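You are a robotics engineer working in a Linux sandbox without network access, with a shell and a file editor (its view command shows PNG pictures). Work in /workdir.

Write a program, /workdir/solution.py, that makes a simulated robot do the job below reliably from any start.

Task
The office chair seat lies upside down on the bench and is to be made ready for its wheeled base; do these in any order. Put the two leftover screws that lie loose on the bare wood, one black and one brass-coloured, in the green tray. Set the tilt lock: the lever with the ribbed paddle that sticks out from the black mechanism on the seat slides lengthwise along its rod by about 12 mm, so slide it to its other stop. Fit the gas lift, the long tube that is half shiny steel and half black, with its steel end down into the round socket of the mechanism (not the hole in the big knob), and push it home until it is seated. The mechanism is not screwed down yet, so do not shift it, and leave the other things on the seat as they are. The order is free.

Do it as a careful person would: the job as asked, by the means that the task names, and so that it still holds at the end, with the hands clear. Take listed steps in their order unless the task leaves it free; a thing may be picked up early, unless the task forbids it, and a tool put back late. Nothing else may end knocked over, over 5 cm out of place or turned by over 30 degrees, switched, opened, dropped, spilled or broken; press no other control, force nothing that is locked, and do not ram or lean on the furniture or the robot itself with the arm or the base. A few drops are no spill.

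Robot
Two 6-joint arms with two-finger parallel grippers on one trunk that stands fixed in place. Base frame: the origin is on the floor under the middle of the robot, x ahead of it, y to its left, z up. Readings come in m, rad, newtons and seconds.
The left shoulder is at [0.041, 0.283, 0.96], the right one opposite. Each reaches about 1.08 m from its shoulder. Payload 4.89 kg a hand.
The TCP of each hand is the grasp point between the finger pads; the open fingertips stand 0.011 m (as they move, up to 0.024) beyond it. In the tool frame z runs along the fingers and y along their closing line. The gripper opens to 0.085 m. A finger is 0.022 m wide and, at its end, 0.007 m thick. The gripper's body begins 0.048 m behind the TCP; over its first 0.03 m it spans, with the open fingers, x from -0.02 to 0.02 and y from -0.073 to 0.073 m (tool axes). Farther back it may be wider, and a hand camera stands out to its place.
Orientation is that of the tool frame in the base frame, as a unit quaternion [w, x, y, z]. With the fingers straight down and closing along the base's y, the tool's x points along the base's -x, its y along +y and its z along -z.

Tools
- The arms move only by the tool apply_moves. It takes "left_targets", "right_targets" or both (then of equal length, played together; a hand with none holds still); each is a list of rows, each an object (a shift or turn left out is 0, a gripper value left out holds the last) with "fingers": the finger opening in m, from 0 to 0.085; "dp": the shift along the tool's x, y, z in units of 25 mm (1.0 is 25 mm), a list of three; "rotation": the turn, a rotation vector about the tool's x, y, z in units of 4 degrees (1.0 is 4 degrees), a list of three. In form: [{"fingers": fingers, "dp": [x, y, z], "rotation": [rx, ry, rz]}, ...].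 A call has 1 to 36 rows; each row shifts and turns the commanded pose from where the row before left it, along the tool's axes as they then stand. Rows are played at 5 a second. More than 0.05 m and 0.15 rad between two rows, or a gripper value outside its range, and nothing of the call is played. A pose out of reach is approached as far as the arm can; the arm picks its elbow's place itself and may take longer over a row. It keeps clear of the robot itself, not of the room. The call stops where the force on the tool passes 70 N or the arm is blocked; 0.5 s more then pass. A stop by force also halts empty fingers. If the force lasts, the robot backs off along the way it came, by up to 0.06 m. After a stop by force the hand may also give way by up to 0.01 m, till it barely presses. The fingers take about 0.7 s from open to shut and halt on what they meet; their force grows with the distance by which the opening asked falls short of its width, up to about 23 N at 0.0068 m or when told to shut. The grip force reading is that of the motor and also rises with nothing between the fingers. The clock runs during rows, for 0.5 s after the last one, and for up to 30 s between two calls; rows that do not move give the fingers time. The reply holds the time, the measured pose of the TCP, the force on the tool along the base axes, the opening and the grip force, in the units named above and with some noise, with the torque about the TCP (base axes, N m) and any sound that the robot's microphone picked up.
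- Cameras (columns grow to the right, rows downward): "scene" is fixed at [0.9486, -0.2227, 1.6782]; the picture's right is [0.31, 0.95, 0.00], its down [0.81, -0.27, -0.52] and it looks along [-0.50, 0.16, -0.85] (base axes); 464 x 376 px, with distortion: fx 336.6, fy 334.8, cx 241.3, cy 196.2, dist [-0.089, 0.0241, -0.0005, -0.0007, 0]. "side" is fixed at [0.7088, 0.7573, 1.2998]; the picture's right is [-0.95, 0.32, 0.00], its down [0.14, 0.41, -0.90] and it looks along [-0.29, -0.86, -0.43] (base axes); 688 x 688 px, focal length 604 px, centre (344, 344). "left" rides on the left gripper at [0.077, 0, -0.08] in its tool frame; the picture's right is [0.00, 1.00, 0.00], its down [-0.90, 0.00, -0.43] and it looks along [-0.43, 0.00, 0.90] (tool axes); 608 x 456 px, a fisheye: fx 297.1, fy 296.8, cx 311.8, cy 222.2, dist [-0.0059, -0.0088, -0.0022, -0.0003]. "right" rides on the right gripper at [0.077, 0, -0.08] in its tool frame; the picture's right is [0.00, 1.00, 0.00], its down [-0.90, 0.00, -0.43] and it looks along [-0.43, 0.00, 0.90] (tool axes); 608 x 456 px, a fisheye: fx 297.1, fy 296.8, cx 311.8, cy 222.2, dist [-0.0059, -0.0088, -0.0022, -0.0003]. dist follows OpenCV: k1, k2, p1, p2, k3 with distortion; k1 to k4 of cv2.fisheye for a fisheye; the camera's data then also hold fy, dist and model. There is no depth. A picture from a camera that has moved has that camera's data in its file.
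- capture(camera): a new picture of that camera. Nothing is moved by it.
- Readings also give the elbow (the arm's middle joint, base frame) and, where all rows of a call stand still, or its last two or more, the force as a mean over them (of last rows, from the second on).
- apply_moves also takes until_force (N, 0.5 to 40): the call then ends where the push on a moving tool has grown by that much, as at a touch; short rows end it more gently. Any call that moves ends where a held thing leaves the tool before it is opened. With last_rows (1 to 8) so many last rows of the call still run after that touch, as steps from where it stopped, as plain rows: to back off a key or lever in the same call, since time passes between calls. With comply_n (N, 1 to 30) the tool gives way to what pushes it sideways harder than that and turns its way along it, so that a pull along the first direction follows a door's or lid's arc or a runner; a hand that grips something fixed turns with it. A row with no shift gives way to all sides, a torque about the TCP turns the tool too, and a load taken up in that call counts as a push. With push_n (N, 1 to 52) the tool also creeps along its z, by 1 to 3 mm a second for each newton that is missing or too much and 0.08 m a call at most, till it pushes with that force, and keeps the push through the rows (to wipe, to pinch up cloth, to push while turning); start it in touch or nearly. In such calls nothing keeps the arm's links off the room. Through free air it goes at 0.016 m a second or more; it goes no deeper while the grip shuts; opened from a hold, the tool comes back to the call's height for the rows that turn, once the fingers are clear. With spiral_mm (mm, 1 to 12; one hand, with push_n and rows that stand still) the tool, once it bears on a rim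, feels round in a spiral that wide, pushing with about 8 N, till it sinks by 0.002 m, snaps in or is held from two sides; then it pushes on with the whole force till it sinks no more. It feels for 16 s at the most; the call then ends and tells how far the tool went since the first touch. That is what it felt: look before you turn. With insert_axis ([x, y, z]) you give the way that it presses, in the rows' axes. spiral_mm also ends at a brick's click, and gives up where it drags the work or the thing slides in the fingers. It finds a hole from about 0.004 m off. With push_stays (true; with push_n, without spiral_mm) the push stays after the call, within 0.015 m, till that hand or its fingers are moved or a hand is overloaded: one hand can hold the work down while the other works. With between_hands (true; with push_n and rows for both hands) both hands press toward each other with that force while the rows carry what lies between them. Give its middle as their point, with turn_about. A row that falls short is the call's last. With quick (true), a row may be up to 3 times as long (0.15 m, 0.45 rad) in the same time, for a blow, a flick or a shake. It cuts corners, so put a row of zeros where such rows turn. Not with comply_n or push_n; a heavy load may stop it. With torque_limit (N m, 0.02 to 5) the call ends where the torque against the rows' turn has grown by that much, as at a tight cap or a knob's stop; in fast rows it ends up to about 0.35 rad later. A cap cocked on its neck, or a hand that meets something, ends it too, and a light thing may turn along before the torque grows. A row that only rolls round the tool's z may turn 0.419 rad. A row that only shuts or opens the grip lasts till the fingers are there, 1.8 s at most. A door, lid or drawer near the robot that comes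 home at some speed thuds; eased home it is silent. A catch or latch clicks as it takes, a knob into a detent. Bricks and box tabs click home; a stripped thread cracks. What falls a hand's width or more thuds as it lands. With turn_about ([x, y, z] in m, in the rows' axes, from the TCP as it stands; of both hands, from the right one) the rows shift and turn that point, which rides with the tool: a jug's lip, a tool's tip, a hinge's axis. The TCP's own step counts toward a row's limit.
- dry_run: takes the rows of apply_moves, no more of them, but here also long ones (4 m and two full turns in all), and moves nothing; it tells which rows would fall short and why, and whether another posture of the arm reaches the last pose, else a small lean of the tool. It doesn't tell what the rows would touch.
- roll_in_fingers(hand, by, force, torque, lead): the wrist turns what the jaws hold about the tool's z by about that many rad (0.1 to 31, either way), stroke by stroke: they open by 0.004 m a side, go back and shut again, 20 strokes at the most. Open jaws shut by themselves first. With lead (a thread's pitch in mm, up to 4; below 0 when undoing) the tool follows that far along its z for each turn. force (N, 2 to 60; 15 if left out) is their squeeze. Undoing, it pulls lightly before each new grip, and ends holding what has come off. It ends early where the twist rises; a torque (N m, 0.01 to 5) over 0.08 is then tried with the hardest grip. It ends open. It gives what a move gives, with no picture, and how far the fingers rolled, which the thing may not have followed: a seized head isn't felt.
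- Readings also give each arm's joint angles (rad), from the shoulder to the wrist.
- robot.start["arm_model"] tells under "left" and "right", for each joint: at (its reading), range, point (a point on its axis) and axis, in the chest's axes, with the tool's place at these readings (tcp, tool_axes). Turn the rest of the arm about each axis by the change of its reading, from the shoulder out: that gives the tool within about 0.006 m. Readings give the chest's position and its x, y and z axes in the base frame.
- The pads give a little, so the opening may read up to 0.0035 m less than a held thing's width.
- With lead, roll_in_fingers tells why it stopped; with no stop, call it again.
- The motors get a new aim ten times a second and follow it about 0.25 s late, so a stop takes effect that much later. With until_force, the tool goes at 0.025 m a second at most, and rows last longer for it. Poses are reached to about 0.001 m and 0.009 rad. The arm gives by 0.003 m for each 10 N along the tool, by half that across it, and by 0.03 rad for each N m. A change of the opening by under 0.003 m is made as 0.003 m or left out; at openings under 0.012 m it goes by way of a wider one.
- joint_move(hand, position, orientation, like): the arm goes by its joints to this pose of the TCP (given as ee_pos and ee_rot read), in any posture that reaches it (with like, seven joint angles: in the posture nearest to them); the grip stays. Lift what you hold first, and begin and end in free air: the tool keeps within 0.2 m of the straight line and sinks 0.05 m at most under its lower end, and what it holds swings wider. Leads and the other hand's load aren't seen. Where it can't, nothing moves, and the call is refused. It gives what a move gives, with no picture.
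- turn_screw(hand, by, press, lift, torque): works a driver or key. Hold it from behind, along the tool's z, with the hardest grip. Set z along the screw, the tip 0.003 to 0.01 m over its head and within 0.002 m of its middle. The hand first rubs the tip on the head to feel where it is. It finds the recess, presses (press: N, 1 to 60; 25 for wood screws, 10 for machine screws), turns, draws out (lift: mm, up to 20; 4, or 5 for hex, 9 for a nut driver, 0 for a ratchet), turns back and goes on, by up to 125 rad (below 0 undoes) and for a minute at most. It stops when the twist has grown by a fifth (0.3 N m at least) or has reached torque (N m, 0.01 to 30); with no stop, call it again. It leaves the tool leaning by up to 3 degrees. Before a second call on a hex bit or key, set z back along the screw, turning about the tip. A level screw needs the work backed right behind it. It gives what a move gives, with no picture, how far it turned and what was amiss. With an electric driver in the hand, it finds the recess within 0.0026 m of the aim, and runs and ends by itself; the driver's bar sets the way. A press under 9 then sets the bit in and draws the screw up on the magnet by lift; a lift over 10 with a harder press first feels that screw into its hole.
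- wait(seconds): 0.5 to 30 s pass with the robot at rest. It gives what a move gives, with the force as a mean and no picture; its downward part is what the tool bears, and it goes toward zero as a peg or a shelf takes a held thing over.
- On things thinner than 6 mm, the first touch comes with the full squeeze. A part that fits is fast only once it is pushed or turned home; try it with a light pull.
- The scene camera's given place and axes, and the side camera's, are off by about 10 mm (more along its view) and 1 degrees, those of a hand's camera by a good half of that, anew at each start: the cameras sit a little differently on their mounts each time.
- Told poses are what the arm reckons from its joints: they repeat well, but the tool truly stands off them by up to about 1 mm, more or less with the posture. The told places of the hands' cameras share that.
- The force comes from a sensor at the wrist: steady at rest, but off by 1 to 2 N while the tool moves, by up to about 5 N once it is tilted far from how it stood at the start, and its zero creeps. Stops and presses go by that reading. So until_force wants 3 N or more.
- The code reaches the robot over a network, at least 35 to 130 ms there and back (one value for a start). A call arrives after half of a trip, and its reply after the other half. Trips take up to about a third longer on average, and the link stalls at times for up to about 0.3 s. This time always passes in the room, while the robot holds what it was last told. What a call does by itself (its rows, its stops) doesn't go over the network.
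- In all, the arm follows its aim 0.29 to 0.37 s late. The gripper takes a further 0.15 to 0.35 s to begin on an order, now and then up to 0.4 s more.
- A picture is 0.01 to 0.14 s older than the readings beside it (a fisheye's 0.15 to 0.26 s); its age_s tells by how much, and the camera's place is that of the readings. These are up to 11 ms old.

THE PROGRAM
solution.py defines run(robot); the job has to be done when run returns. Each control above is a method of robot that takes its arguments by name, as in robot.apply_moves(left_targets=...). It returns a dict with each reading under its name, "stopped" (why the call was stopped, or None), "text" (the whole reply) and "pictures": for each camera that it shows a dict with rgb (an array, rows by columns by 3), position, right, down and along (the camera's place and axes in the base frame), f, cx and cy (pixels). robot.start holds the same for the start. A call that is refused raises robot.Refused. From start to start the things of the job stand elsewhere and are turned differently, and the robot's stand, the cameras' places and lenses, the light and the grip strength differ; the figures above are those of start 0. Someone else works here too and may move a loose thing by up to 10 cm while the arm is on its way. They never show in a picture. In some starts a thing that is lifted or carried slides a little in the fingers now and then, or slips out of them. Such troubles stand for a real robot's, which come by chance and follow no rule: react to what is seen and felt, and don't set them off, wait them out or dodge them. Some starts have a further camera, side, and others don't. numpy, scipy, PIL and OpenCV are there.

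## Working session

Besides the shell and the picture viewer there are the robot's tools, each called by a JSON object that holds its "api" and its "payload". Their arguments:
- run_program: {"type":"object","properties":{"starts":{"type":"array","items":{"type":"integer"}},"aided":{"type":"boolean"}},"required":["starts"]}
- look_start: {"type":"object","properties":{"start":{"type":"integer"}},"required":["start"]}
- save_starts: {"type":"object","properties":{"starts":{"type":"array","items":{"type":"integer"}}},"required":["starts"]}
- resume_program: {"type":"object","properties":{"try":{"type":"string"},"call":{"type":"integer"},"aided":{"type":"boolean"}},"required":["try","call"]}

Start 0 reads:
time: 0.0
left_ee_pos: [0.5687, 0.2126, 1.1079]
left_ee_rot: [0.0, 0.0, 1.0, 0.0]
left_force: [0.0, 0.0, 0.0]
left_torque: [0.0, 0.0, 0.0]
left_grip_width: 0.085
left_grasp_force: 0.0
left_joint angles: [0.14, 0.099, 0.0, 1.557, 1.655, 1.571, 0.14]
left_elbow: [0.101, 0.4073, 1.3831]
right_ee_pos: [0.6409, -0.3814, 1.0975]
right_ee_rot: [0.001, 0.0, 1.0, -0.001]
right_force: [0.0, 0.0, 0.0]
right_torque: [0.0, 0.0, 0.0]
right_grip_width: 0.085
right_grasp_force: 0.0
right_joint angles: [-0.166, 0.18, 0.0, 1.491, 1.672, 1.573, -0.164]
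right_elbow: [0.136, -0.426, 1.378]
chest position: [-0.0, -0.0, 0.9599]
chest axes: [[1.0, -0.0002, 0.0], [0.0002, 1.0, 0.0], [0.0, 0.0, 1.0]]
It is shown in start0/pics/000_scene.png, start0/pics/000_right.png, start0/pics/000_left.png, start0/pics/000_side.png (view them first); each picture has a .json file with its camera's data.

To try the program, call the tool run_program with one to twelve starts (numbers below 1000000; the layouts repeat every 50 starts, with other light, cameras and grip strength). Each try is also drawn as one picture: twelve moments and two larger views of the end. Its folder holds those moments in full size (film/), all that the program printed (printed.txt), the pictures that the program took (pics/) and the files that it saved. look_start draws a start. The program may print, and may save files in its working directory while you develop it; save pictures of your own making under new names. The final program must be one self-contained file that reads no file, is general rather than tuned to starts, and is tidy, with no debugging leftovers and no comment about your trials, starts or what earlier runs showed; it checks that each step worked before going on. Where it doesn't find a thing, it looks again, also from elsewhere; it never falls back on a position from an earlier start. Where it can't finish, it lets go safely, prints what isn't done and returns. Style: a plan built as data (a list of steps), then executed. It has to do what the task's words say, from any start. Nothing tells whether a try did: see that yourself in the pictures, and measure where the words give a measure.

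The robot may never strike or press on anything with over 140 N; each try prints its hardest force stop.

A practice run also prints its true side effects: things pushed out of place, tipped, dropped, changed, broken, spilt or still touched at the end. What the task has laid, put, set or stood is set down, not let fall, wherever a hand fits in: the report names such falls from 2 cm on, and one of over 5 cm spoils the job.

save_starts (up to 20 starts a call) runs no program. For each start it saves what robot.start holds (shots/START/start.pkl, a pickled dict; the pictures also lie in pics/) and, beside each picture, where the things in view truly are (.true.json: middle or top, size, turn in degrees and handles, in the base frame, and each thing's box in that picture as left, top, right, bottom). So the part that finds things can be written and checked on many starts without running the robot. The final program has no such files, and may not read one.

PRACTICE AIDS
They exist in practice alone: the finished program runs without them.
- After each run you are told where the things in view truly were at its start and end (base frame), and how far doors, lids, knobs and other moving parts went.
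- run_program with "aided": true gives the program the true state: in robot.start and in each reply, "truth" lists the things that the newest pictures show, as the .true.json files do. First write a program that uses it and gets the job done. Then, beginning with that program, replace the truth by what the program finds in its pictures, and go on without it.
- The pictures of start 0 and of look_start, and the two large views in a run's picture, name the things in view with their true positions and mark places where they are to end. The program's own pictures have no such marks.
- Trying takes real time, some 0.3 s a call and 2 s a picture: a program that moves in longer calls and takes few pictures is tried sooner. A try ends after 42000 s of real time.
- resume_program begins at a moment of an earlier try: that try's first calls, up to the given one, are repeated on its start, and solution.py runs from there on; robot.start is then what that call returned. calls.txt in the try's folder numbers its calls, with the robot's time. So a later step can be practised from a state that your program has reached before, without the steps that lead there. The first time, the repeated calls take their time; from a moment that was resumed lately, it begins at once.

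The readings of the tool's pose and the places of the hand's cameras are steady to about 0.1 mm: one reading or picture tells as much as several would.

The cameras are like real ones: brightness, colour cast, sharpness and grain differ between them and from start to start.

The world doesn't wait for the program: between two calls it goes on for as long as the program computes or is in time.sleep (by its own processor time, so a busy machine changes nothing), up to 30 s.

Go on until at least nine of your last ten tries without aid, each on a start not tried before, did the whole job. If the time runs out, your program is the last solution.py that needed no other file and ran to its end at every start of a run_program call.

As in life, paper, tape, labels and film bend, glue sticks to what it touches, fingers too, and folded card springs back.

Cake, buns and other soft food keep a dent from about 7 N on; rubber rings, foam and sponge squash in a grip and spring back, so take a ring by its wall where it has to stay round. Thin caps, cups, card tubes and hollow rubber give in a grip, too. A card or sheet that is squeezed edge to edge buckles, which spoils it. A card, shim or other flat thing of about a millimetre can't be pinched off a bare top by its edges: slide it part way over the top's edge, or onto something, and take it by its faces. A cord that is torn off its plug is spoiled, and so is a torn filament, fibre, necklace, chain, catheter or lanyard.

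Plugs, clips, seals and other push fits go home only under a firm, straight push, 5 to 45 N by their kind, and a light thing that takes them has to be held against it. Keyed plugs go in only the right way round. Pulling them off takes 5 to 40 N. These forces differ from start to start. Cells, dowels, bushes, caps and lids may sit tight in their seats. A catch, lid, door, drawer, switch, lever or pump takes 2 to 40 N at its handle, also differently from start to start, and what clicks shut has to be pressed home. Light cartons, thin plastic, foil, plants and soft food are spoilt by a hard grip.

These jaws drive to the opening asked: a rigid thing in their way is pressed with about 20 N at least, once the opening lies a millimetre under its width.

```bash
cd /workdir; ls -laR . | head -60; cat start0/pics/*.json | head -150; nproc; free -g; python3 -V; pip list 2>/dev/null | head -50
```

```text
.:
total 16
drwxr-xr-x  4 agent agent 4096 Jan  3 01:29 .
drwxr-xr-x 22 root  root  4096 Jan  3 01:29 ..
drwxr-xr-x  2 agent agent 4096 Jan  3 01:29 pics
drwxr-xr-x  3 agent agent 4096 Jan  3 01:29 start0

./pics:
total 8
drwxr-xr-x 2 agent agent 4096 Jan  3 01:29 .
drwxr-xr-x 4 agent agent 4096 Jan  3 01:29 ..

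./start0:
total 12
drwxr-xr-x 3 agent agent 4096 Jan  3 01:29 .
drwxr-xr-x 4 agent agent 4096 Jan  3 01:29 ..
drwxr-xr-x 2 agent agent 4096 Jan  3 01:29 pics

./start0/pics:
total 1796
drwxr-xr-x 2 agent agent   4096 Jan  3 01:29 .
drwxr-xr-x 3 agent agent   4096 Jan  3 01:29 ..
-rw-r--r-- 1 agent agent    275 Jan  1  1970 000_left.json
-rw-r--r-- 1 agent agent 357022 Jan  1  1970 000_left.png
-rw-r--r-- 1 agent agent    275 Jan  1  1970 000_right.json
-rw-r--r-- 1 agent agent 450678 Jan  1  1970 000_right.png
-rw-r--r-- 1 agent agent    276 Jan  1  1970 000_scene.json
-rw-r--r-- 1 agent agent 263432 Jan  1  1970 000_scene.png
-rw-r--r-- 1 agent agent    197 Jan  1  1970 000_side.json
-rw-r--r-- 1 agent agent 731490 Jan  1  1970 000_side.png
{"position": [0.4914, 0.2141, 1.1889], "right": [-0.0006, 1.0, -0.0009], "down": [0.9024, 0.001, 0.4311], "along": [0.4311, -0.0006, -0.9024], "f": 297.1, "cx": 311.8, "cy": 222.2, "fy": 296.8, "dist": [-0.0059, -0.0088, -0.0022, -0.0003], "model": "fisheye", "age_s": 0.222}{"position": [0.563, -0.3818, 1.1788], "right": [0.0002, 1.0, -0.0018], "down": [0.9016, 0.0006, 0.4325], "along": [0.4325, -0.0017, -0.9016], "f": 297.1, "cx": 311.8, "cy": 222.2, "fy": 296.8, "dist": [-0.0059, -0.0088, -0.0022, -0.0003], "model": "fisheye", "age_s": 0.204}{"position": [0.9486, -0.2227, 1.6782], "right": [0.3111, 0.9504, 0.0], "down": [0.811, -0.2655, -0.5214], "along": [-0.4955, 0.1622, -0.8533], "f": 336.6, "cx": 241.3, "cy": 196.2, "fy": 334.8, "dist": [-0.089, 0.0241, -0.0005, -0.0007, 0], "model": "radial", "age_s": 0.105}{"position": [0.7088, 0.7573, 1.2998], "right": [-0.947, 0.3213, 0.0], "down": [0.1377, 0.4059, -0.9035], "along": [-0.2903, -0.8556, -0.4287], "f": 603.8, "cx": 344.0, "cy": 344.0, "age_s": 0.116}2
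               total        used        free      shared  buff/cache   available
Mem:               3           0           3           0           0           3
Swap:              0           0           0
Python 3.13.15
```

View /workdir/start0/pics/000_scene.png

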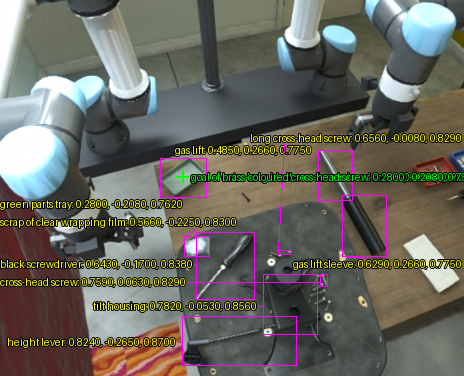

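View /workdir/start0/pics/000_right.png

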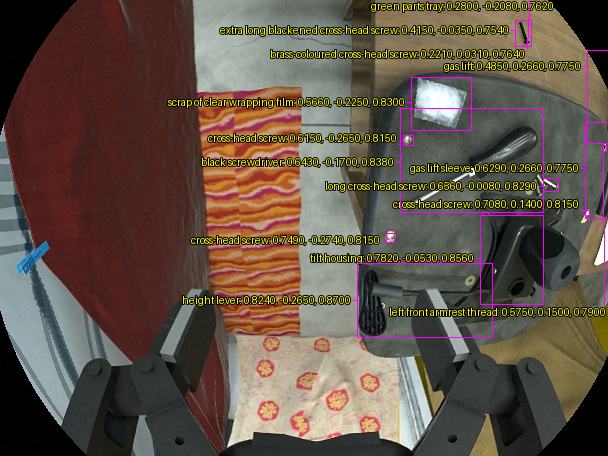

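View /workdir/start0/pics/000_left.png

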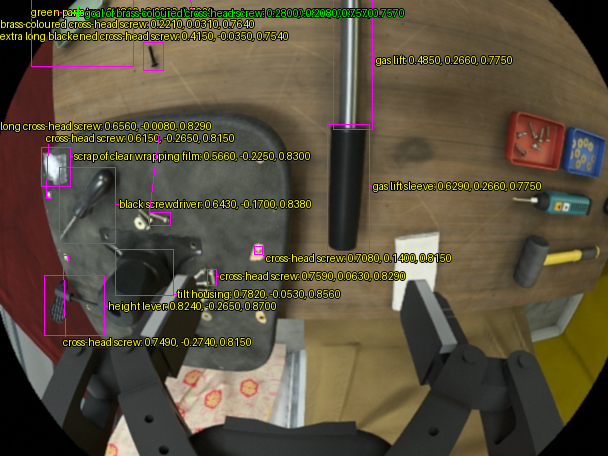

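View /workdir/start0/pics/000_side.png

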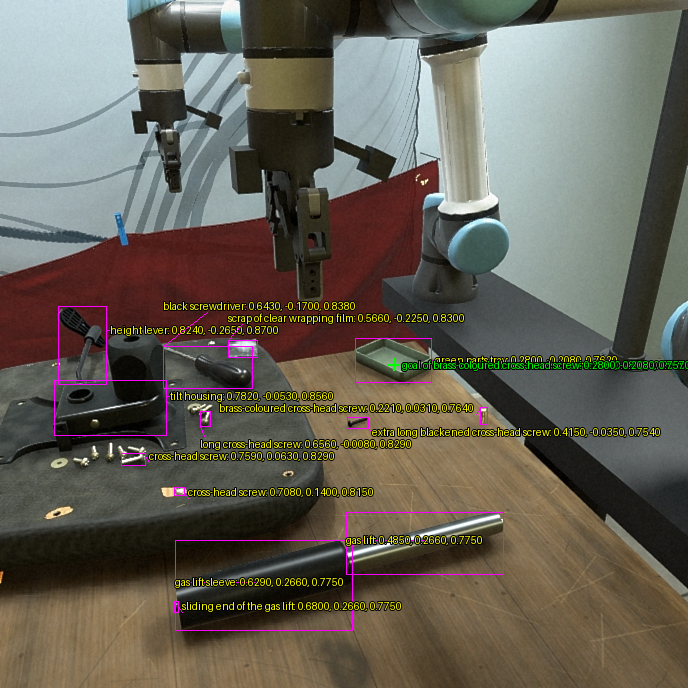

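{"api": "save_starts", "payload": {"starts": [0,1,2,3,4,5,6,7,8,9,10,11,12,13,14,15,16,17,18,19]}}

```text
shots/0: start.pkl, pics/000_scene.true.json, pics/000_right.true.json, pics/000_left.true.json, pics/000_side.true.json
shots/1: start.pkl, pics/000_scene.true.json, pics/000_right.true.json, pics/000_left.true.json, pics/000_side.true.json
shots/2: start.pkl, pics/000_scene.true.json, pics/000_right.true.json, pics/000_left.true.json, pics/000_side.true.json
shots/3: start.pkl, pics/000_scene.true.json, pics/000_right.true.json, pics/000_left.true.json, pics/000_side.true.json
shots/4: start.pkl, pics/000_scene.true.json, pics/000_right.true.json, pics/000_left.true.json, pics/000_side.true.json
shots/5: start.pkl, pics/000_scene.true.json, pics/000_right.true.json, pics/000_left.true.json, pics/000_side.true.json
shots/6: start.pkl, pics/000_scene.true.json, pics/000_right.true.json, pics/000_left.true.json, pics/000_side.true.json
shots/7: start.pkl, pics/000_scene.true.json, pics/000_right.true.json, pics/000_left.true.json, pics/000_side.true.json
shots/8: start.pkl, pics/000_scene.true.json, pics/000_right.true.json, pics/000_left.true.json, pics/000_side.true.json
shots/9: start.pkl, pics/000_scene.true.json, pics/000_right.true.json, pics/000_left.true.json, pics/000_side.true.json
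shots/10: start.pkl, pics/000_scene.true.json, pics/000_right.true.json, pics/000_left.true.json, pics/000_side.true.json
shots/11: start.pkl, pics/000_scene.true.json, pics/000_right.true.json, pics/000_left.true.json, pics/000_side.true.json
shots/12: start.pkl, pics/000_scene.true.json, pics/000_right.true.json, pics/000_left.true.json, pics/000_side.true.json
shots/13: start.pkl, pics/000_scene.true.json, pics/000_right.true.json, pics/000_left.true.json, pics/000_side.true.json
shots/14: start.pkl, pics/000_scene.true.json, pics/000_right.true.json, pics/000_left.true.json, pics/000_side.true.json
shots/15: start.pkl, pics/000_scene.true.json, pics/000_right.true.json, pics/000_left.true.json, pics/000_side.true.json
shots/16: start.pkl, pics/000_scene.true.json, pics/000_right.true.json, pics/000_left.true.json, pics/000_side.true.json
shots/17: start.pkl, pics/000_scene.true.json, pics/000_right.true.json, pics/000_left.true.json, pics/000_side.true.json
shots/18: start.pkl, pics/000_scene.true.json, pics/000_right.true.json, pics/000_left.true.json, pics/000_side.true.json
shots/19: start.pkl, pics/000_scene.true.json, pics/000_right.true.json, pics/000_left.true.json, pics/000_side.true.json
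```

```bash
cd /workdir; python3 -c "
import numpy, scipy, cv2, PIL; print(numpy.__version__, scipy.__version__, cv2.__version__, PIL.__version__)"; python3 -m pip list 2>/dev/null; which gcc g++
```

```text
2.3.5 1.16.1 4.12.0 12.3.0which: no gcc in (/usr/local/sbin:/usr/local/bin:/usr/sbin:/usr/bin:/sbin:/bin)
which: no g++ in (/usr/local/sbin:/usr/local/bin:/usr/sbin:/usr/bin:/sbin:/bin)
```

{"api": "save_starts", "payload": {"starts": [20,21,22,23,24,25,26,27,28,29,30,31,32,33,34]}}

```text
shots/20: start.pkl, pics/000_scene.true.json, pics/000_right.true.json, pics/000_left.true.json, pics/000_side.true.json
shots/21: start.pkl, pics/000_scene.true.json, pics/000_right.true.json, pics/000_left.true.json, pics/000_side.true.json
shots/22: start.pkl, pics/000_scene.true.json, pics/000_right.true.json, pics/000_left.true.json, pics/000_side.true.json
shots/23: start.pkl, pics/000_scene.true.json, pics/000_right.true.json, pics/000_left.true.json, pics/000_side.true.json
shots/24: start.pkl, pics/000_scene.true.json, pics/000_right.true.json, pics/000_left.true.json, pics/000_side.true.json
shots/25: start.pkl, pics/000_scene.true.json, pics/000_right.true.json, pics/000_left.true.json, pics/000_side.true.json
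shots/26: start.pkl, pics/000_scene.true.json, pics/000_right.true.json, pics/000_left.true.json, pics/000_side.true.json
shots/27: start.pkl, pics/000_scene.true.json, pics/000_right.true.json, pics/000_left.true.json, pics/000_side.true.json
shots/28: start.pkl, pics/000_scene.true.json, pics/000_right.true.json, pics/000_left.true.json, pics/000_side.true.json
shots/29: start.pkl, pics/000_scene.true.json, pics/000_right.true.json, pics/000_left.true.json, pics/000_side.true.json
shots/30: start.pkl, pics/000_scene.true.json, pics/000_right.true.json, pics/000_left.true.json, pics/000_side.true.json
shots/31: start.pkl, pics/000_scene.true.json, pics/000_right.true.json, pics/000_left.true.json, pics/000_side.true.json
shots/32: start.pkl, pics/000_scene.true.json, pics/000_right.true.json, pics/000_left.true.json, pics/000_side.true.json
shots/33: start.pkl, pics/000_scene.true.json, pics/000_right.true.json, pics/000_left.true.json, pics/000_side.true.json
shots/34: start.pkl, pics/000_scene.true.json, pics/000_right.true.json, pics/000_left.true.json, pics/000_side.true.json
```

```bash
cd /workdir; ls shots/0 shots/0/pics shots/1/pics; cat shots/0/pics/000_scene.true.json; echo; python3 -c "
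import pickle
d=pickle.load(open('shots/0/start.pkl','rb'))
for k,v in d.items():
    if k=='pictures':
        for c,p in v.items(): print(c,{a:(b if a!='rgb' else b.shape) for a,b in p.items()})
    else: print(k,repr(v))
"
```

```text
shots/0:
pics
start.pkl

shots/0/pics:
000_left.json
000_left.png
000_left.true.json
000_right.json
000_right.png
000_right.true.json
000_scene.json
000_scene.png
000_scene.true.json
000_side.json
000_side.png
000_side.true.json

shots/1/pics:
000_left.json
000_left.png
000_left.true.json
000_right.json
000_right.png
000_right.true.json
000_scene.json
000_scene.png
000_scene.true.json
000_side.json
000_side.png
000_side.true.json
{"time_s": 0.0, "things": [{"name": "extra long blackened cross-head screw", "centre": [0.415, -0.035, 0.754], "size": [0.012, 0.012, 0.039], "yaw": -90.0, "tilt": 85, "foot_top_z": [0.745, 0.763]}, {"name": "green parts tray", "centre": [0.28, -0.208, 0.762], "size": [0.13, 0.09, 0.025], "yaw": -65.0, "tilt": 0, "foot_top_z": [0.75, 0.775], "box": [160, 158, 206, 197]}, {"name": "brass-coloured cross-head screw", "centre": [0.221, 0.031, 0.764], "size": [0.012, 0.012, 0.029], "yaw": 9.0, "tilt": 0, "foot_top_z": [0.75, 0.779]}, {"name": "tilt housing", "centre": [0.782, -0.053, 0.856], "moves": "turns", "axis": [0.06, 1.0, 0.0], "pivot": [0.8, -0.052, 0.853], "now": -0.0, "shut_open": [0.0, 14.0], "box": [263, 274, 317, 334]}, {"name": "cross-head screw", "centre": [0.615, -0.265, 0.815], "size": [0.012, 0.012, 0.029], "yaw": -90.0, "tilt": 0, "foot_top_z": [0.8, 0.829]}, {"name": "height lever", "centre": [0.824, -0.265, 0.87], "handles": [[0.841, -0.299, 0.896]], "moves": "turns", "axis": [0.08, 1.0, -0.03], "pivot": [0.817, -0.259, 0.865], "now": -0.0, "shut_open": [0.0, 25.0], "box": [182, 316, 296, 365]},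 {"name": "scrap of clear wrapping film", "centre": [0.566, -0.225, 0.83], "corners": [[0.594, -0.201, 0.825], [0.546, -0.188, 0.825], [0.536, -0.257, 0.825], [0.585, -0.259, 0.825]], "top_z": 0.841, "own_corners": [[0.546, -0.188, 0.825], [0.536, -0.257, 0.825], [0.585, -0.259, 0.825], [0.594, -0.201, 0.825]], "lies_open": 0.87, "box": [184, 236, 209, 256]}, {"name": "cross-head screw", "centre": [0.749, -0.274, 0.815], "size": [0.012, 0.012, 0.029], "yaw": -90.0, "tilt": 0, "foot_top_z": [0.8, 0.829]}, {"name": "left front armrest thread", "centre": [0.575, 0.15, 0.79], "moves": "slides", "axis": [0.0, 0.0, 1.0], "now": -0.0, "shut_open": [0.0, 0.0]}, {"name": "cross-head screw", "centre": [0.708, 0.14, 0.815], "size": [0.012, 0.012, 0.029], "yaw": -90.0, "tilt": 0, "foot_top_z": [0.8, 0.829]}, {"name": "gas lift sleeve", "centre": [0.629, 0.266, 0.775], "moves": "turns", "axis": [1.0, 0.0, 0.0], "pivot": [0.661, 0.266, 0.775], "now": 0.0, "shut_open": [0.0, 360.0], "box": [342, 195, 386, 256]}, {"name": "gas lift", "centre": [0.485, 0.266, 0.775], "size": [0.028, 0.028, 0.29], "yaw": 90.0, "tilt": 90, "foot_top_z": [0.759, 0.791], "box": [318, 150, 352, 200]}, {"name": "sliding end of the gas lift", "centre": [0.68, 0.266, 0.775], "moves": "slides", "axis": [-1.0, 0.0, 0.0], "now": 0.0005, "shut_open": [0.0, 0.085]}, {"name": "black screwdriver", "centre": [0.643, -0.17, 0.838], "size": [0.036, 0.032, 0.222], "yaw": -147.0, "tilt": 88, "foot_top_z": [0.818, 0.858], "handles": [[0.608, -0.117, 0.84]], "box": [196, 232, 254, 299]}, {"name": "long cross-head screw", "centre": [0.656, -0.008, 0.829], "size": [0.012, 0.012, 0.034], "yaw": -37.0, "tilt": 84, "foot_top_z": [0.82, 0.838], "box": [278, 250, 291, 254]}, {"name": "cross-head screw", "centre": [0.759, 0.063, 0.829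], "size": [0.012, 0.012, 0.029], "yaw": 62.0, "tilt": 83, "foot_top_z": [0.82, 0.839], "box": [320, 274, 327, 286]}]}
stopped None
text 'time: 0.0\nleft_ee_pos: [0.5687, 0.2126, 1.1079]\nleft_ee_rot: [0.0, 0.0, 1.0, 0.0]\nleft_force: [0.0, 0.0, 0.0]\nleft_torque: [0.0, 0.0, 0.0]\nleft_grip_width: 0.085\nleft_grasp_force: 0.0\nleft_joint angles: [0.14, 0.099, 0.0, 1.557, 1.655, 1.571, 0.14]\nleft_elbow: [0.101, 0.4073, 1.3831]\nright_ee_pos: [0.6409, -0.3814, 1.0975]\nright_ee_rot: [0.001, 0.0, 1.0, -0.001]\nright_force: [0.0, 0.0, 0.0]\nright_torque: [0.0, 0.0, 0.0]\nright_grip_width: 0.085\nright_grasp_force: 0.0\nright_joint angles: [-0.166, 0.18, 0.0, 1.491, 1.672, 1.573, -0.164]\nright_elbow: [0.136, -0.426, 1.378]\nchest position: [-0.0, -0.0, 0.9599]\nchest axes: [[1.0, -0.0002, 0.0], [0.0002, 1.0, 0.0], [0.0, 0.0, 1.0]]'
time 0.0
left_ee_pos [0.5687, 0.2126, 1.1079]
left_ee_rot [0.0, 0.0, 1.0, 0.0]
left_force [0.0, 0.0, 0.0]
left_torque [0.0, 0.0, 0.0]
left_grip_width 0.085
left_grasp_force 0.0
left_joint angles [0.14, 0.099, 0.0, 1.557, 1.655, 1.571, 0.14]
left_elbow [0.101, 0.4073, 1.3831]
right_ee_pos [0.6409, -0.3814, 1.0975]
right_ee_rot [0.001, 0.0, 1.0, -0.001]
right_force [0.0, 0.0, 0.0]
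right_torque [0.0, 0.0, 0.0]
right_grip_width 0.085
right_grasp_force 0.0
right_joint angles [-0.166, 0.18, 0.0, 1.491, 1.672, 1.573, -0.164]
right_elbow [0.136, -0.426, 1.378]
chest position [-0.0, -0.0, 0.9599]
chest axes [[1.0, -0.0002, 0.0], [0.0002, 1.0, 0.0], [0.0, 0.0, 1.0]]
scene {'position': array([ 0.9486, -0.2227,  1.6782]), 'right': array([0.3111, 0.9504, 0.    ]), 'down': array([ 0.811 , -0.2655, -0.5214]), 'along': array([-0.4955,  0.1622, -0.8533]), 'f': 336.6, 'cx': 241.3, 'cy': 196.2, 'fy': 334.8, 'dist': array([-0.089 ,  0.0241, -0.0005, -0.0007,  0.    ]), 'model': 'radial', 'age_s': 0.105, 'rgb': (376, 464, 3)}
right {'position': array([ 0.563 , -0.3818,  1.1788]), 'right': array([ 2.0e-04,  1.0e+00, -1.8e-03]), 'down': array([9.016e-01, 6.000e-04, 4.325e-01]), 'along': array([ 0.4325, -0.0017, -0.9016]), 'f': 297.1, 'cx': 311.8, 'cy': 222.2, 'fy': 296.8, 'dist': array([-0.0059, -0.0088, -0.0022, -0.0003]), 'model': 'fisheye', 'age_s': 0.204, 'rgb': (456, 608, 3)}
left {'position': array([0.4914, 0.2141, 1.1889]), 'right': array([-6.e-04,  1.e+00, -9.e-04]), 'down': array([0.9024, 0.001 , 0.4311]), 'along': array([ 4.311e-01, -6.000e-04, -9.024e-01]), 'f': 297.1, 'cx': 311.8, 'cy': 222.2, 'fy': 296.8, 'dist': array([-0.0059, -0.0088, -0.0022, -0.0003]), 'model': 'fisheye', 'age_s': 0.222, 'rgb': (456, 608, 3)}
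side {'position': array([0.7088, 0.7573, 1.2998]), 'right': array([-0.947 ,  0.3213,  0.    ]), 'down': array([ 0.1377,  0.4059, -0.9035]), 'along': array([-0.2903, -0.8556, -0.4287]), 'f': 603.8, 'cx': 344.0, 'cy': 344.0, 'age_s': 0.116, 'rgb': (688, 688, 3)}
arm_model {'left': {'at': [0.14032, 0.09879, 0.0, 1.55596, 1.65492, 1.57045, 0.14015], 'range': [[-2.96706, 2.96706], [-1.65806, 1.95477], [0.0, 0.0], [0.03491, 2.86234], [-1.15192, 4.76475], [-2.96706, 2.96706], [-3.05433, 3.05433]], 'point': [[0.06, 0.42, 0.0], [0.0407, 0.2834, 0.0], [0.0407, 0.2834, 0.0], [0.1006, 0.4072, 0.4229], [0.4873, 0.3526, 0.39], [0.4696, 0.2269, 0.39], [0.5686, 0.2128, 0.29]], 'axis': [[0.0, 0.0, -1.0], [0.1398, 0.9902, 0.0], [0.0, 0.0, 0.0], [0.1398, 0.9902, 0.0], [-0.1398, -0.9902, 0.0], [0.9902, -0.1398, 0.0001], [-0.0001, 0.0004, 1.0]], 'slides': [False, False, False, False, False, False, False], 'tcp': [0.5686, 0.2128, 0.148], 'tool_axes': [[-1.0, 0.0, -0.0001], [0.0, 1.0, -0.0004], [0.0001, -0.0004, -1.0]]}, 'right': {'at': [-0.16511, 0.17994, 0.0, 1.48964, 1.67168, 1.57184, -0.16441], 'range': [[-2.96706, 2.96706], [-1.65806, 1.95477], [0.0, 0.0], [0.03491, 2.86234], [-1.15192, 4.76475], [-2.96706, 2.96706], [-3.05433, 3.05433]], 'point': [[0.06, -0.42, 0.0], [0.0827, -0.2839, 0.0], [0.0827, -0.2839, 0.0], [0.1362, -0.4256, 0.4181], [0.521, -0.4897, 0.3794], [0.5419, -0.3644, 0.3794], [0.6407, -0.381, 0.2796]], 'axis': [[0.0, 0.0, 1.0], [0.1644, 0.9864, 0.0], [0.0, 0.0, 0.0], [0.1644, 0.9864, 0.0], [-0.1644, -0.9864, 0.0], [-0.9864, 0.1644, -0.002], [0.0018, -0.0014, -1.0]], 'slides': [False, False, False, False, False, False, False], 'tcp': [0.6409, -0.3812, 0.1376], 'tool_axes': [[-1.0, 0.0006, -0.0018], [0.0006, 1.0, -0.0013], [0.0018, -0.0014, -1.0]]}}
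```

```bash
cd /workdir; mkdir -p dev v; cat > dev/mont.py <<'E'
import pickle,numpy as np,cv2,sys
def load(s): return pickle.load(open(f'/workdir/shots/{s}/start.pkl','rb'))
if __name__=='__main__':
    cam=sys.argv[1]; ss=[int(a) for a in sys.argv[3:]]
    ims=[]
    for s in ss:
        d=load(s)
        if cam not in d['pictures']: continue
        im=cv2.resize(d['pictures'][cam]['rgb'][:,:,::-1],(464,376))
        cv2.putText(im,str(s),(5,25),0,0.8,(0,255,255),2)
        ims.append(im)
    while len(ims)%4: ims.append(ims[0]*0)
    cv2.imwrite(sys.argv[2],np.vstack([np.hstack(ims[i:i+4]) for i in range(0,len(ims),4)]))
E
python3 dev/mont.py scene v/a.png 0 1 2 3 4 5 6 7 8 9 10 11
python3 - <<'E'
import sys; sys.path.insert(0,'/workdir/dev')
from mont import *
import json,glob
for s in range(35):
    d=load(s)
    T={}
    for f in glob.glob(f'/workdir/shots/{s}/pics/*.true.json'):
        for t in json.load(open(f))['things']: T[t['name']]=t
    g=lambda n:(T[n]['centre'],T[n].get('yaw'),T[n].get('tilt')) if n in T else None
    print(s,list(d['pictures']),d['chest position'],np.round(d['pictures']['scene']['position'],2),d['pictures']['scene']['rgb'].shape,d['pictures']['left']['rgb'].shape,d['pictures']['left'].get('model'))
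    print('   blk',g('extra long blackened cross-head screw'),'brass',g('brass-coloured cross-head screw'),'tray',g('green parts tray'))
    print('   gas',g('gas lift'),g('gas lift sleeve'),'house',T['tilt housing']['centre'],T['tilt housing']['axis'])
E
```

```text
0 ['scene', 'right', 'left', 'side'] [-0.0, -0.0, 0.9599] [ 0.95 -0.22  1.68] (376, 464, 3) (456, 608, 3) fisheye
   blk ([0.415, -0.035, 0.754], -90.0, 85) brass ([0.221, 0.031, 0.764], 9.0, 0) tray ([0.28, -0.208, 0.762], -65.0, 0)
   gas ([0.485, 0.266, 0.775], 90.0, 90) ([0.629, 0.266, 0.775], None, None) house [0.782, -0.053, 0.856] [0.06, 1.0, 0.0]
1 ['scene', 'right', 'left', 'side'] [0.0001, 0.0001, 0.9598] [1.14 0.19 1.52] (376, 464, 3) (456, 608, 3) fisheye
   blk ([0.415, -0.035, 0.754], -90.0, 85) brass ([0.434, 0.139, 0.764], -128.0, 0) tray ([0.283, -0.118, 0.762], -13.0, 0)
   gas ([0.485, 0.266, 0.775], 90.0, 90) None house [0.782, -0.053, 0.856] [0.06, 1.0, 0.0]
2 ['scene', 'right', 'left', 'side'] [-0.0001, -0.0, 0.96] [1.07 0.38 1.59] (376, 464, 3) (456, 608, 3) fisheye
   blk ([0.515, -0.035, 0.754], -90.0, 85) brass ([0.538, 0.224, 0.764], -10.0, 0) tray ([0.335, -0.119, 0.762], 105.0, 0)
   gas ([0.585, 0.266, 0.775], 90.0, 90) ([0.729, 0.266, 0.775], None, None) house [0.882, -0.053, 0.856] [0.06, 1.0, 0.0]
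3 ['scene', 'right', 'left', 'side'] [0.0, 0.0, 0.96] [1.07 0.26 1.66] (376, 464, 3) (456, 608, 3) fisheye
   blk ([0.515, -0.085, 0.754], -90.0, 85) brass ([0.61, 0.169, 0.764], 20.0, 0) tray ([0.396, -0.143, 0.762], 91.0, 0)
   gas ([0.585, 0.216, 0.775], 90.0, 90) ([0.729, 0.216, 0.775], None, None) house [0.882, -0.103, 0.856] [0.06, 1.0, 0.0]
4 ['scene', 'right', 'left', 'side'] [-0.0001, 0.0, 0.96] [1.09 0.46 1.41] (376, 464, 3) (456, 608, 3) fisheye
   blk ([0.465, -0.035, 0.754], -90.0, 85) brass ([0.486, 0.034, 0.764], -101.0, 0) tray ([0.355, -0.235, 0.762], -107.0, 0)
   gas ([0.535, 0.266, 0.775], 90.0, 90) ([0.679, 0.266, 0.775], None, None) house [0.832, -0.053, 0.856] [0.06, 1.0, 0.0]
5 ['scene', 'right', 'left', 'side'] [0.0001, -0.0001, 0.9599] [ 1.06 -0.63  1.91] (376, 464, 3) (456, 608, 3) fisheye
   blk ([0.465, -0.035, 0.754], -90.0, 85) brass ([0.526, -0.051, 0.764], 29.0, 0) tray ([0.327, -0.025, 0.762], -176.0, 0)
   gas ([0.535, 0.266, 0.775], 90.0, 90) ([0.679, 0.266, 0.775], None, None) house [0.832, -0.053, 0.856] [0.06, 1.0, 0.0]
6 ['scene', 'right', 'left', 'side'] [-0.0, 0.0, 0.96] [ 1.19 -0.29  1.46] (376, 464, 3) (456, 608, 3) fisheye
   blk ([0.465, 0.015, 0.754], -90.0, 85) brass ([0.316, 0.173, 0.764], 178.0, 0) tray ([0.418, -0.071, 0.762], -176.0, 0)
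   gas ([0.535, 0.316, 0.775], 90.0, 90) ([0.679, 0.316, 0.775], None, None) house [0.832, -0.003, 0.856] [0.06, 1.0, 0.0]
7 ['scene', 'right', 'left', 'side'] [0.0, -0.0001, 0.9599] [1.11 0.07 1.57] (376, 464, 3) (456, 608, 3) fisheye
   blk ([0.415, -0.035, 0.754], -90.0, 85) brass ([0.382, 0.048, 0.764], -109.0, 0) tray ([0.319, -0.203, 0.762], -74.0, 0)
   gas ([0.485, 0.266, 0.775], 90.0, 90) ([0.629, 0.266, 0.775], None, None) house [0.782, -0.053, 0.856] [0.06, 1.0, 0.0]
8 ['scene', 'right', 'left', 'side'] [0.0002, 0.0001, 0.9599] [ 1.25 -0.54  1.81] (376, 464, 3) (456, 608, 3) fisheye
   blk ([0.415, -0.085, 0.754], -90.0, 85) brass ([0.339, 0.144, 0.764], 158.0, 0) tray ([0.301, -0.273, 0.762], -65.0, 0)
   gas ([0.485, 0.216, 0.775], 90.0, 90) ([0.629, 0.216, 0.775], None, None) house [0.782, -0.103, 0.856] [0.06, 1.0, 0.0]
9 ['scene', 'right', 'left', 'side'] [-0.0, -0.0001, 0.9599] [1.04 0.9  1.59] (376, 464, 3) (456, 608, 3) fisheye
   blk ([0.415, -0.035, 0.754], -90.0, 85) brass ([0.48, -0.015, 0.764], -105.0, 0) tray ([0.273, -0.045, 0.762], 139.0, 0)
   gas ([0.485, 0.266, 0.775], 90.0, 90) ([0.629, 0.266, 0.775], None, None) house [0.782, -0.053, 0.856] [0.06, 1.0, 0.0]
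10 ['scene', 'right', 'left', 'side'] [0.0001, 0.0002, 0.96] [0.92 0.59 1.45] (376, 464, 3) (456, 608, 3) fisheye
   blk ([0.465, -0.085, 0.754], -90.0, 85) brass ([0.319, 0.137, 0.764], -111.0, 0) tray ([0.303, -0.258, 0.762], 124.0, 0)
   gas ([0.535, 0.216, 0.775], 90.0, 90) ([0.679, 0.216, 0.775], None, None) house [0.832, -0.103, 0.856] [0.06, 1.0, 0.0]
11 ['scene', 'right', 'left', 'side'] [-0.0003, -0.0002, 0.9599] [ 0.99 -0.28  1.7 ] (376, 464, 3) (456, 608, 3) fisheye
   blk ([0.465, -0.085, 0.754], -90.0, 85) brass ([0.433, -0.12, 0.764], -45.0, 0) tray ([0.283, -0.283, 0.762], 82.0, 0)
   gas ([0.535, 0.216, 0.775], 90.0, 90) None house [0.832, -0.103, 0.856] [0.06, 1.0, 0.0]
12 ['scene', 'right', 'left', 'side'] [-0.0002, 0.0001, 0.9599] [ 1.22 -0.01  1.45] (376, 464, 3) (456, 608, 3) fisheye
   blk ([0.415, 0.015, 0.754], -90.0, 85) brass ([0.438, 0.159, 0.764], -88.0, 0) tray ([0.345, -0.11, 0.762], -90.0, 0)
   gas None None house [0.782, -0.003, 0.856] [0.06, 1.0, 0.0]
13 ['scene', 'right', 'left', 'side'] [-0.0, 0.0, 0.9599] [1.21 0.13 1.45] (376, 464, 3) (456, 608, 3) fisheye
   blk ([0.415, -0.035, 0.754], -90.0, 85) brass ([0.222, 0.094, 0.764], 0.0, 0) tray ([0.265, -0.199, 0.762], 6.0, 0)
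   gas ([0.485, 0.266, 0.775], 90.0, 90) ([0.629, 0.266, 0.775], None, None) house [0.782, -0.053, 0.856] [0.06, 1.0, 0.0]
14 ['scene', 'right', 'left', 'side'] [0.0, -0.0, 0.96] [1.19 0.24 1.49] (376, 464, 3) (456, 608, 3) fisheye
   blk ([0.465, 0.015, 0.754], -90.0, 85) brass ([0.509, -0.071, 0.764], 140.0, 0) tray ([0.403, -0.106, 0.762], -113.0, 0)
   gas None None house [0.832, -0.003, 0.856] [0.06, 1.0, 0.0]
15 ['scene', 'right', 'left', 'side'] [-0.0001, 0.0001, 0.9601] [ 1.3  -0.25  1.41] (376, 464, 3) (456, 608, 3) fisheye
   blk ([0.515, -0.035, 0.754], -90.0, 85) brass ([0.506, 0.157, 0.764], -7.0, 0) tray ([0.383, -0.037, 0.762], -149.0, 0)
   gas ([0.585, 0.266, 0.775], 90.0, 90) ([0.729, 0.266, 0.775], None, None) house [0.882, -0.053, 0.856] [0.06, 1.0, 0.0]
16 ['scene', 'right', 'left', 'side'] [0.0001, -0.0, 0.9601] [ 1.06 -0.07  1.66] (376, 464, 3) (456, 608, 3) fisheye
   blk ([0.465, -0.035, 0.754], -90.0, 85) brass ([0.526, -0.166, 0.764], -177.0, 0) tray ([0.358, -0.239, 0.762], 38.0, 0)
   gas ([0.535, 0.266, 0.775], 90.0, 90) ([0.679, 0.266, 0.775], None, None) house [0.832, -0.053, 0.856] [0.06, 1.0, 0.0]
17 ['scene', 'right', 'left', 'side'] [-0.0, 0.0001, 0.9599] [0.83 0.7  1.44] (376, 464, 3) (456, 608, 3) fisheye
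   blk ([0.465, 0.015, 0.754], -90.0, 85) brass ([0.45, 0.113, 0.764], -67.0, 0) tray ([0.328, 0.074, 0.762], 105.0, 0)
   gas ([0.535, 0.316, 0.775], 90.0, 90) ([0.679, 0.316, 0.775], None, None) house [0.832, -0.003, 0.856] [0.06, 1.0, 0.0]
18 ['scene', 'right', 'left', 'side'] [-0.0001, 0.0001, 0.96] [ 1.07 -0.37  1.57] (376, 464, 3) (456, 608, 3) fisheye
   blk ([0.465, -0.035, 0.754], -90.0, 85) brass ([0.488, 0.135, 0.764], 29.0, 0) tray ([0.326, -0.022, 0.762], 141.0, 0)
   gas ([0.535, 0.266, 0.775], 90.0, 90) ([0.679, 0.266, 0.775], None, None) house [0.832, -0.053, 0.856] [0.06, 1.0, 0.0]
19 ['scene', 'right', 'left', 'side'] [-0.0001, 0.0, 0.96] [1.14 0.03 1.51] (376, 464, 3) (456, 608, 3) fisheye
   blk ([0.415, -0.035, 0.754], -90.0, 85) brass ([0.383, 0.229, 0.764], 103.0, 0) tray ([0.278, -0.198, 0.762], 166.0, 0)
   gas ([0.485, 0.266, 0.775], 90.0, 90) ([0.629, 0.266, 0.775], None, None) house [0.782, -0.053, 0.856] [0.06, 1.0, 0.0]
20 ['scene', 'right', 'left', 'side'] [-0.0002, -0.0001, 0.9599] [ 1.05 -0.55  1.46] (376, 464, 3) (456, 608, 3) fisheye
   blk ([0.465, -0.035, 0.754], -90.0, 85) brass ([0.315, -0.102, 0.764], 148.0, 0) tray ([0.452, -0.184, 0.762], -6.0, 0)
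   gas ([0.535, 0.266, 0.775], 90.0, 90) None house [0.832, -0.053, 0.856] [0.06, 1.0, 0.0]
21 ['scene', 'right', 'left', 'side'] [-0.0, 0.0001, 0.96] [ 1.13 -0.01  1.6 ] (376, 464, 3) (456, 608, 3) fisheye
   blk ([0.465, 0.015, 0.754], -90.0, 85) brass ([0.356, 0.158, 0.764], 101.0, 0) tray ([0.469, -0.162, 0.762], -106.0, 0)
   gas ([0.535, 0.316, 0.775], 90.0, 90) None house [0.832, -0.003, 0.856] [0.06, 1.0, 0.0]
22 ['scene', 'right', 'left', 'side'] [-0.0, 0.0001, 0.9599] [1.23 0.07 1.51] (376, 464, 3) (456, 608, 3) fisheye
   blk ([0.465, -0.035, 0.754], -90.0, 85) brass ([0.389, 0.039, 0.764], -94.0, 0) tray ([0.326, -0.174, 0.762], 74.0, 0)
   gas ([0.535, 0.266, 0.775], 90.0, 90) ([0.679, 0.266, 0.775], None, None) house [0.832, -0.053, 0.856] [0.06, 1.0, 0.0]
23 ['scene', 'right', 'left', 'side'] [0.0001, -0.0001, 0.9599] [ 1.17 -0.11  1.52] (376, 464, 3) (456, 608, 3) fisheye
   blk ([0.415, -0.035, 0.754], -90.0, 85) brass ([0.436, 0.001, 0.764], -143.0, 0) tray ([0.268, -0.019, 0.762], -64.0, 0)
   gas ([0.485, 0.266, 0.775], 90.0, 90) ([0.629, 0.266, 0.775], None, None) house [0.782, -0.053, 0.856] [0.06, 1.0, 0.0]
24 ['scene', 'right', 'left', 'side'] [0.0, 0.0001, 0.9601] [ 1.08 -0.11  1.66] (376, 464, 3) (456, 608, 3) fisheye
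   blk ([0.515, 0.015, 0.754], -90.0, 85) brass ([0.543, 0.08, 0.764], -178.0, 0) tray ([0.41, 0.005, 0.762], 107.0, 0)
   gas ([0.585, 0.316, 0.775], 90.0, 90) ([0.729, 0.316, 0.775], None, None) house [0.882, -0.003, 0.856] [0.06, 1.0, 0.0]
25 ['scene', 'right', 'left', 'side'] [-0.0, 0.0, 0.96] [1.25 0.04 1.99] (376, 464, 3) (456, 608, 3) fisheye
   blk ([0.465, -0.035, 0.754], -90.0, 85) brass ([0.414, 0.198, 0.764], 170.0, 0) tray ([0.341, -0.205, 0.762], 40.0, 0)
   gas ([0.535, 0.266, 0.775], 90.0, 90) None house [0.832, -0.053, 0.856] [0.06, 1.0, 0.0]
26 ['scene', 'right', 'left', 'side'] [-0.0001, 0.0001, 0.9599] [1.11 0.12 1.64] (376, 464, 3) (456, 608, 3) fisheye
   blk ([0.515, -0.035, 0.754], -90.0, 85) brass ([0.565, -0.138, 0.764], -156.0, 0) tray ([0.37, -0.09, 0.762], -82.0, 0)
   gas ([0.585, 0.266, 0.775], 90.0, 90) ([0.729, 0.266, 0.775], None, None) house [0.882, -0.053, 0.856] [0.06, 1.0, 0.0]
27 ['scene', 'right', 'left', 'side'] [0.0001, -0.0001, 0.96] [ 0.87 -0.67  1.45] (376, 464, 3) (456, 608, 3) fisheye
   blk ([0.465, -0.035, 0.754], -90.0, 85) brass ([0.398, -0.036, 0.764], -124.0, 0) tray ([0.43, -0.152, 0.762], -71.0, 0)
   gas ([0.535, 0.266, 0.775], 90.0, 90) ([0.679, 0.266, 0.775], None, None) house [0.832, -0.053, 0.856] [0.06, 1.0, 0.0]
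28 ['scene', 'right', 'left', 'side'] [-0.0, -0.0, 0.96] [1.01 0.46 1.56] (376, 464, 3) (456, 608, 3) fisheye
   blk ([0.515, -0.085, 0.754], -90.0, 85) brass ([0.387, -0.144, 0.764], 72.0, 0) tray ([0.443, -0.282, 0.762], -33.0, 0)
   gas ([0.585, 0.216, 0.775], 90.0, 90) ([0.729, 0.216, 0.775], None, None) house [0.882, -0.103, 0.856] [0.06, 1.0, 0.0]
29 ['scene', 'right', 'left', 'side'] [-0.0, 0.0002, 0.96] [1.19 0.24 1.58] (376, 464, 3) (456, 608, 3) fisheye
   blk ([0.515, -0.035, 0.754], -90.0, 85) brass ([0.591, 0.309, 0.764], 106.0, 0) tray ([0.499, -0.22, 0.762], 159.0, 0)
   gas ([0.585, 0.266, 0.775], 90.0, 90) ([0.729, 0.266, 0.775], None, None) house [0.882, -0.053, 0.856] [0.06, 1.0, 0.0]
30 ['scene', 'right', 'left', 'side'] [-0.0001, -0.0, 0.9597] [ 1.01 -0.42  1.64] (376, 464, 3) (456, 608, 3) fisheye
   blk ([0.515, -0.035, 0.754], -90.0, 85) brass ([0.427, 0.163, 0.764], 17.0, 0) tray ([0.344, -0.144, 0.762], -81.0, 0)
   gas ([0.585, 0.266, 0.775], 90.0, 90) ([0.729, 0.266, 0.775], None, None) house [0.882, -0.053, 0.856] [0.06, 1.0, 0.0]
31 ['scene', 'right', 'left', 'side'] [-0.0, 0.0001, 0.96] [0.98 0.6  1.4 ] (376, 464, 3) (456, 608, 3) fisheye
   blk ([0.415, -0.035, 0.754], -90.0, 85) brass ([0.317, -0.035, 0.764], 137.0, 0) tray ([0.287, -0.149, 0.762], 65.0, 0)
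   gas None None house [0.782, -0.053, 0.856] [0.06, 1.0, 0.0]
32 ['scene', 'right', 'left', 'side'] [0.0001, 0.0, 0.9602] [1.29 0.21 1.88] (376, 464, 3) (456, 608, 3) fisheye
   blk ([0.415, -0.035, 0.754], -90.0, 85) brass ([0.391, 0.05, 0.764], -95.0, 0) tray ([0.3, -0.215, 0.762], -153.0, 0)
   gas ([0.485, 0.266, 0.775], 90.0, 90) ([0.629, 0.266, 0.775], None, None) house [0.782, -0.053, 0.856] [0.06, 1.0, 0.0]
33 ['scene', 'right', 'left', 'side'] [0.0001, -0.0, 0.9601] [ 1.14 -0.52  1.48] (376, 464, 3) (456, 608, 3) fisheye
   blk ([0.515, -0.085, 0.754], -90.0, 85) brass ([0.372, 0.132, 0.764], 86.0, 0) tray ([0.391, -0.025, 0.762], 29.0, 0)
   gas ([0.585, 0.216, 0.775], 90.0, 90) ([0.729, 0.216, 0.775], None, None) house [0.882, -0.103, 0.856] [0.06, 1.0, 0.0]
34 ['scene', 'right', 'left', 'side'] [-0.0001, 0.0, 0.9601] [ 1.03 -0.24  1.69] (376, 464, 3) (456, 608, 3) fisheye
   blk ([0.515, -0.035, 0.754], -90.0, 85) brass ([0.545, -0.081, 0.764], 59.0, 0) tray ([0.34, -0.191, 0.762], 108.0, 0)
   gas ([0.585, 0.266, 0.775], 90.0, 90) None house [0.882, -0.053, 0.856] [0.06, 1.0, 0.0]
```

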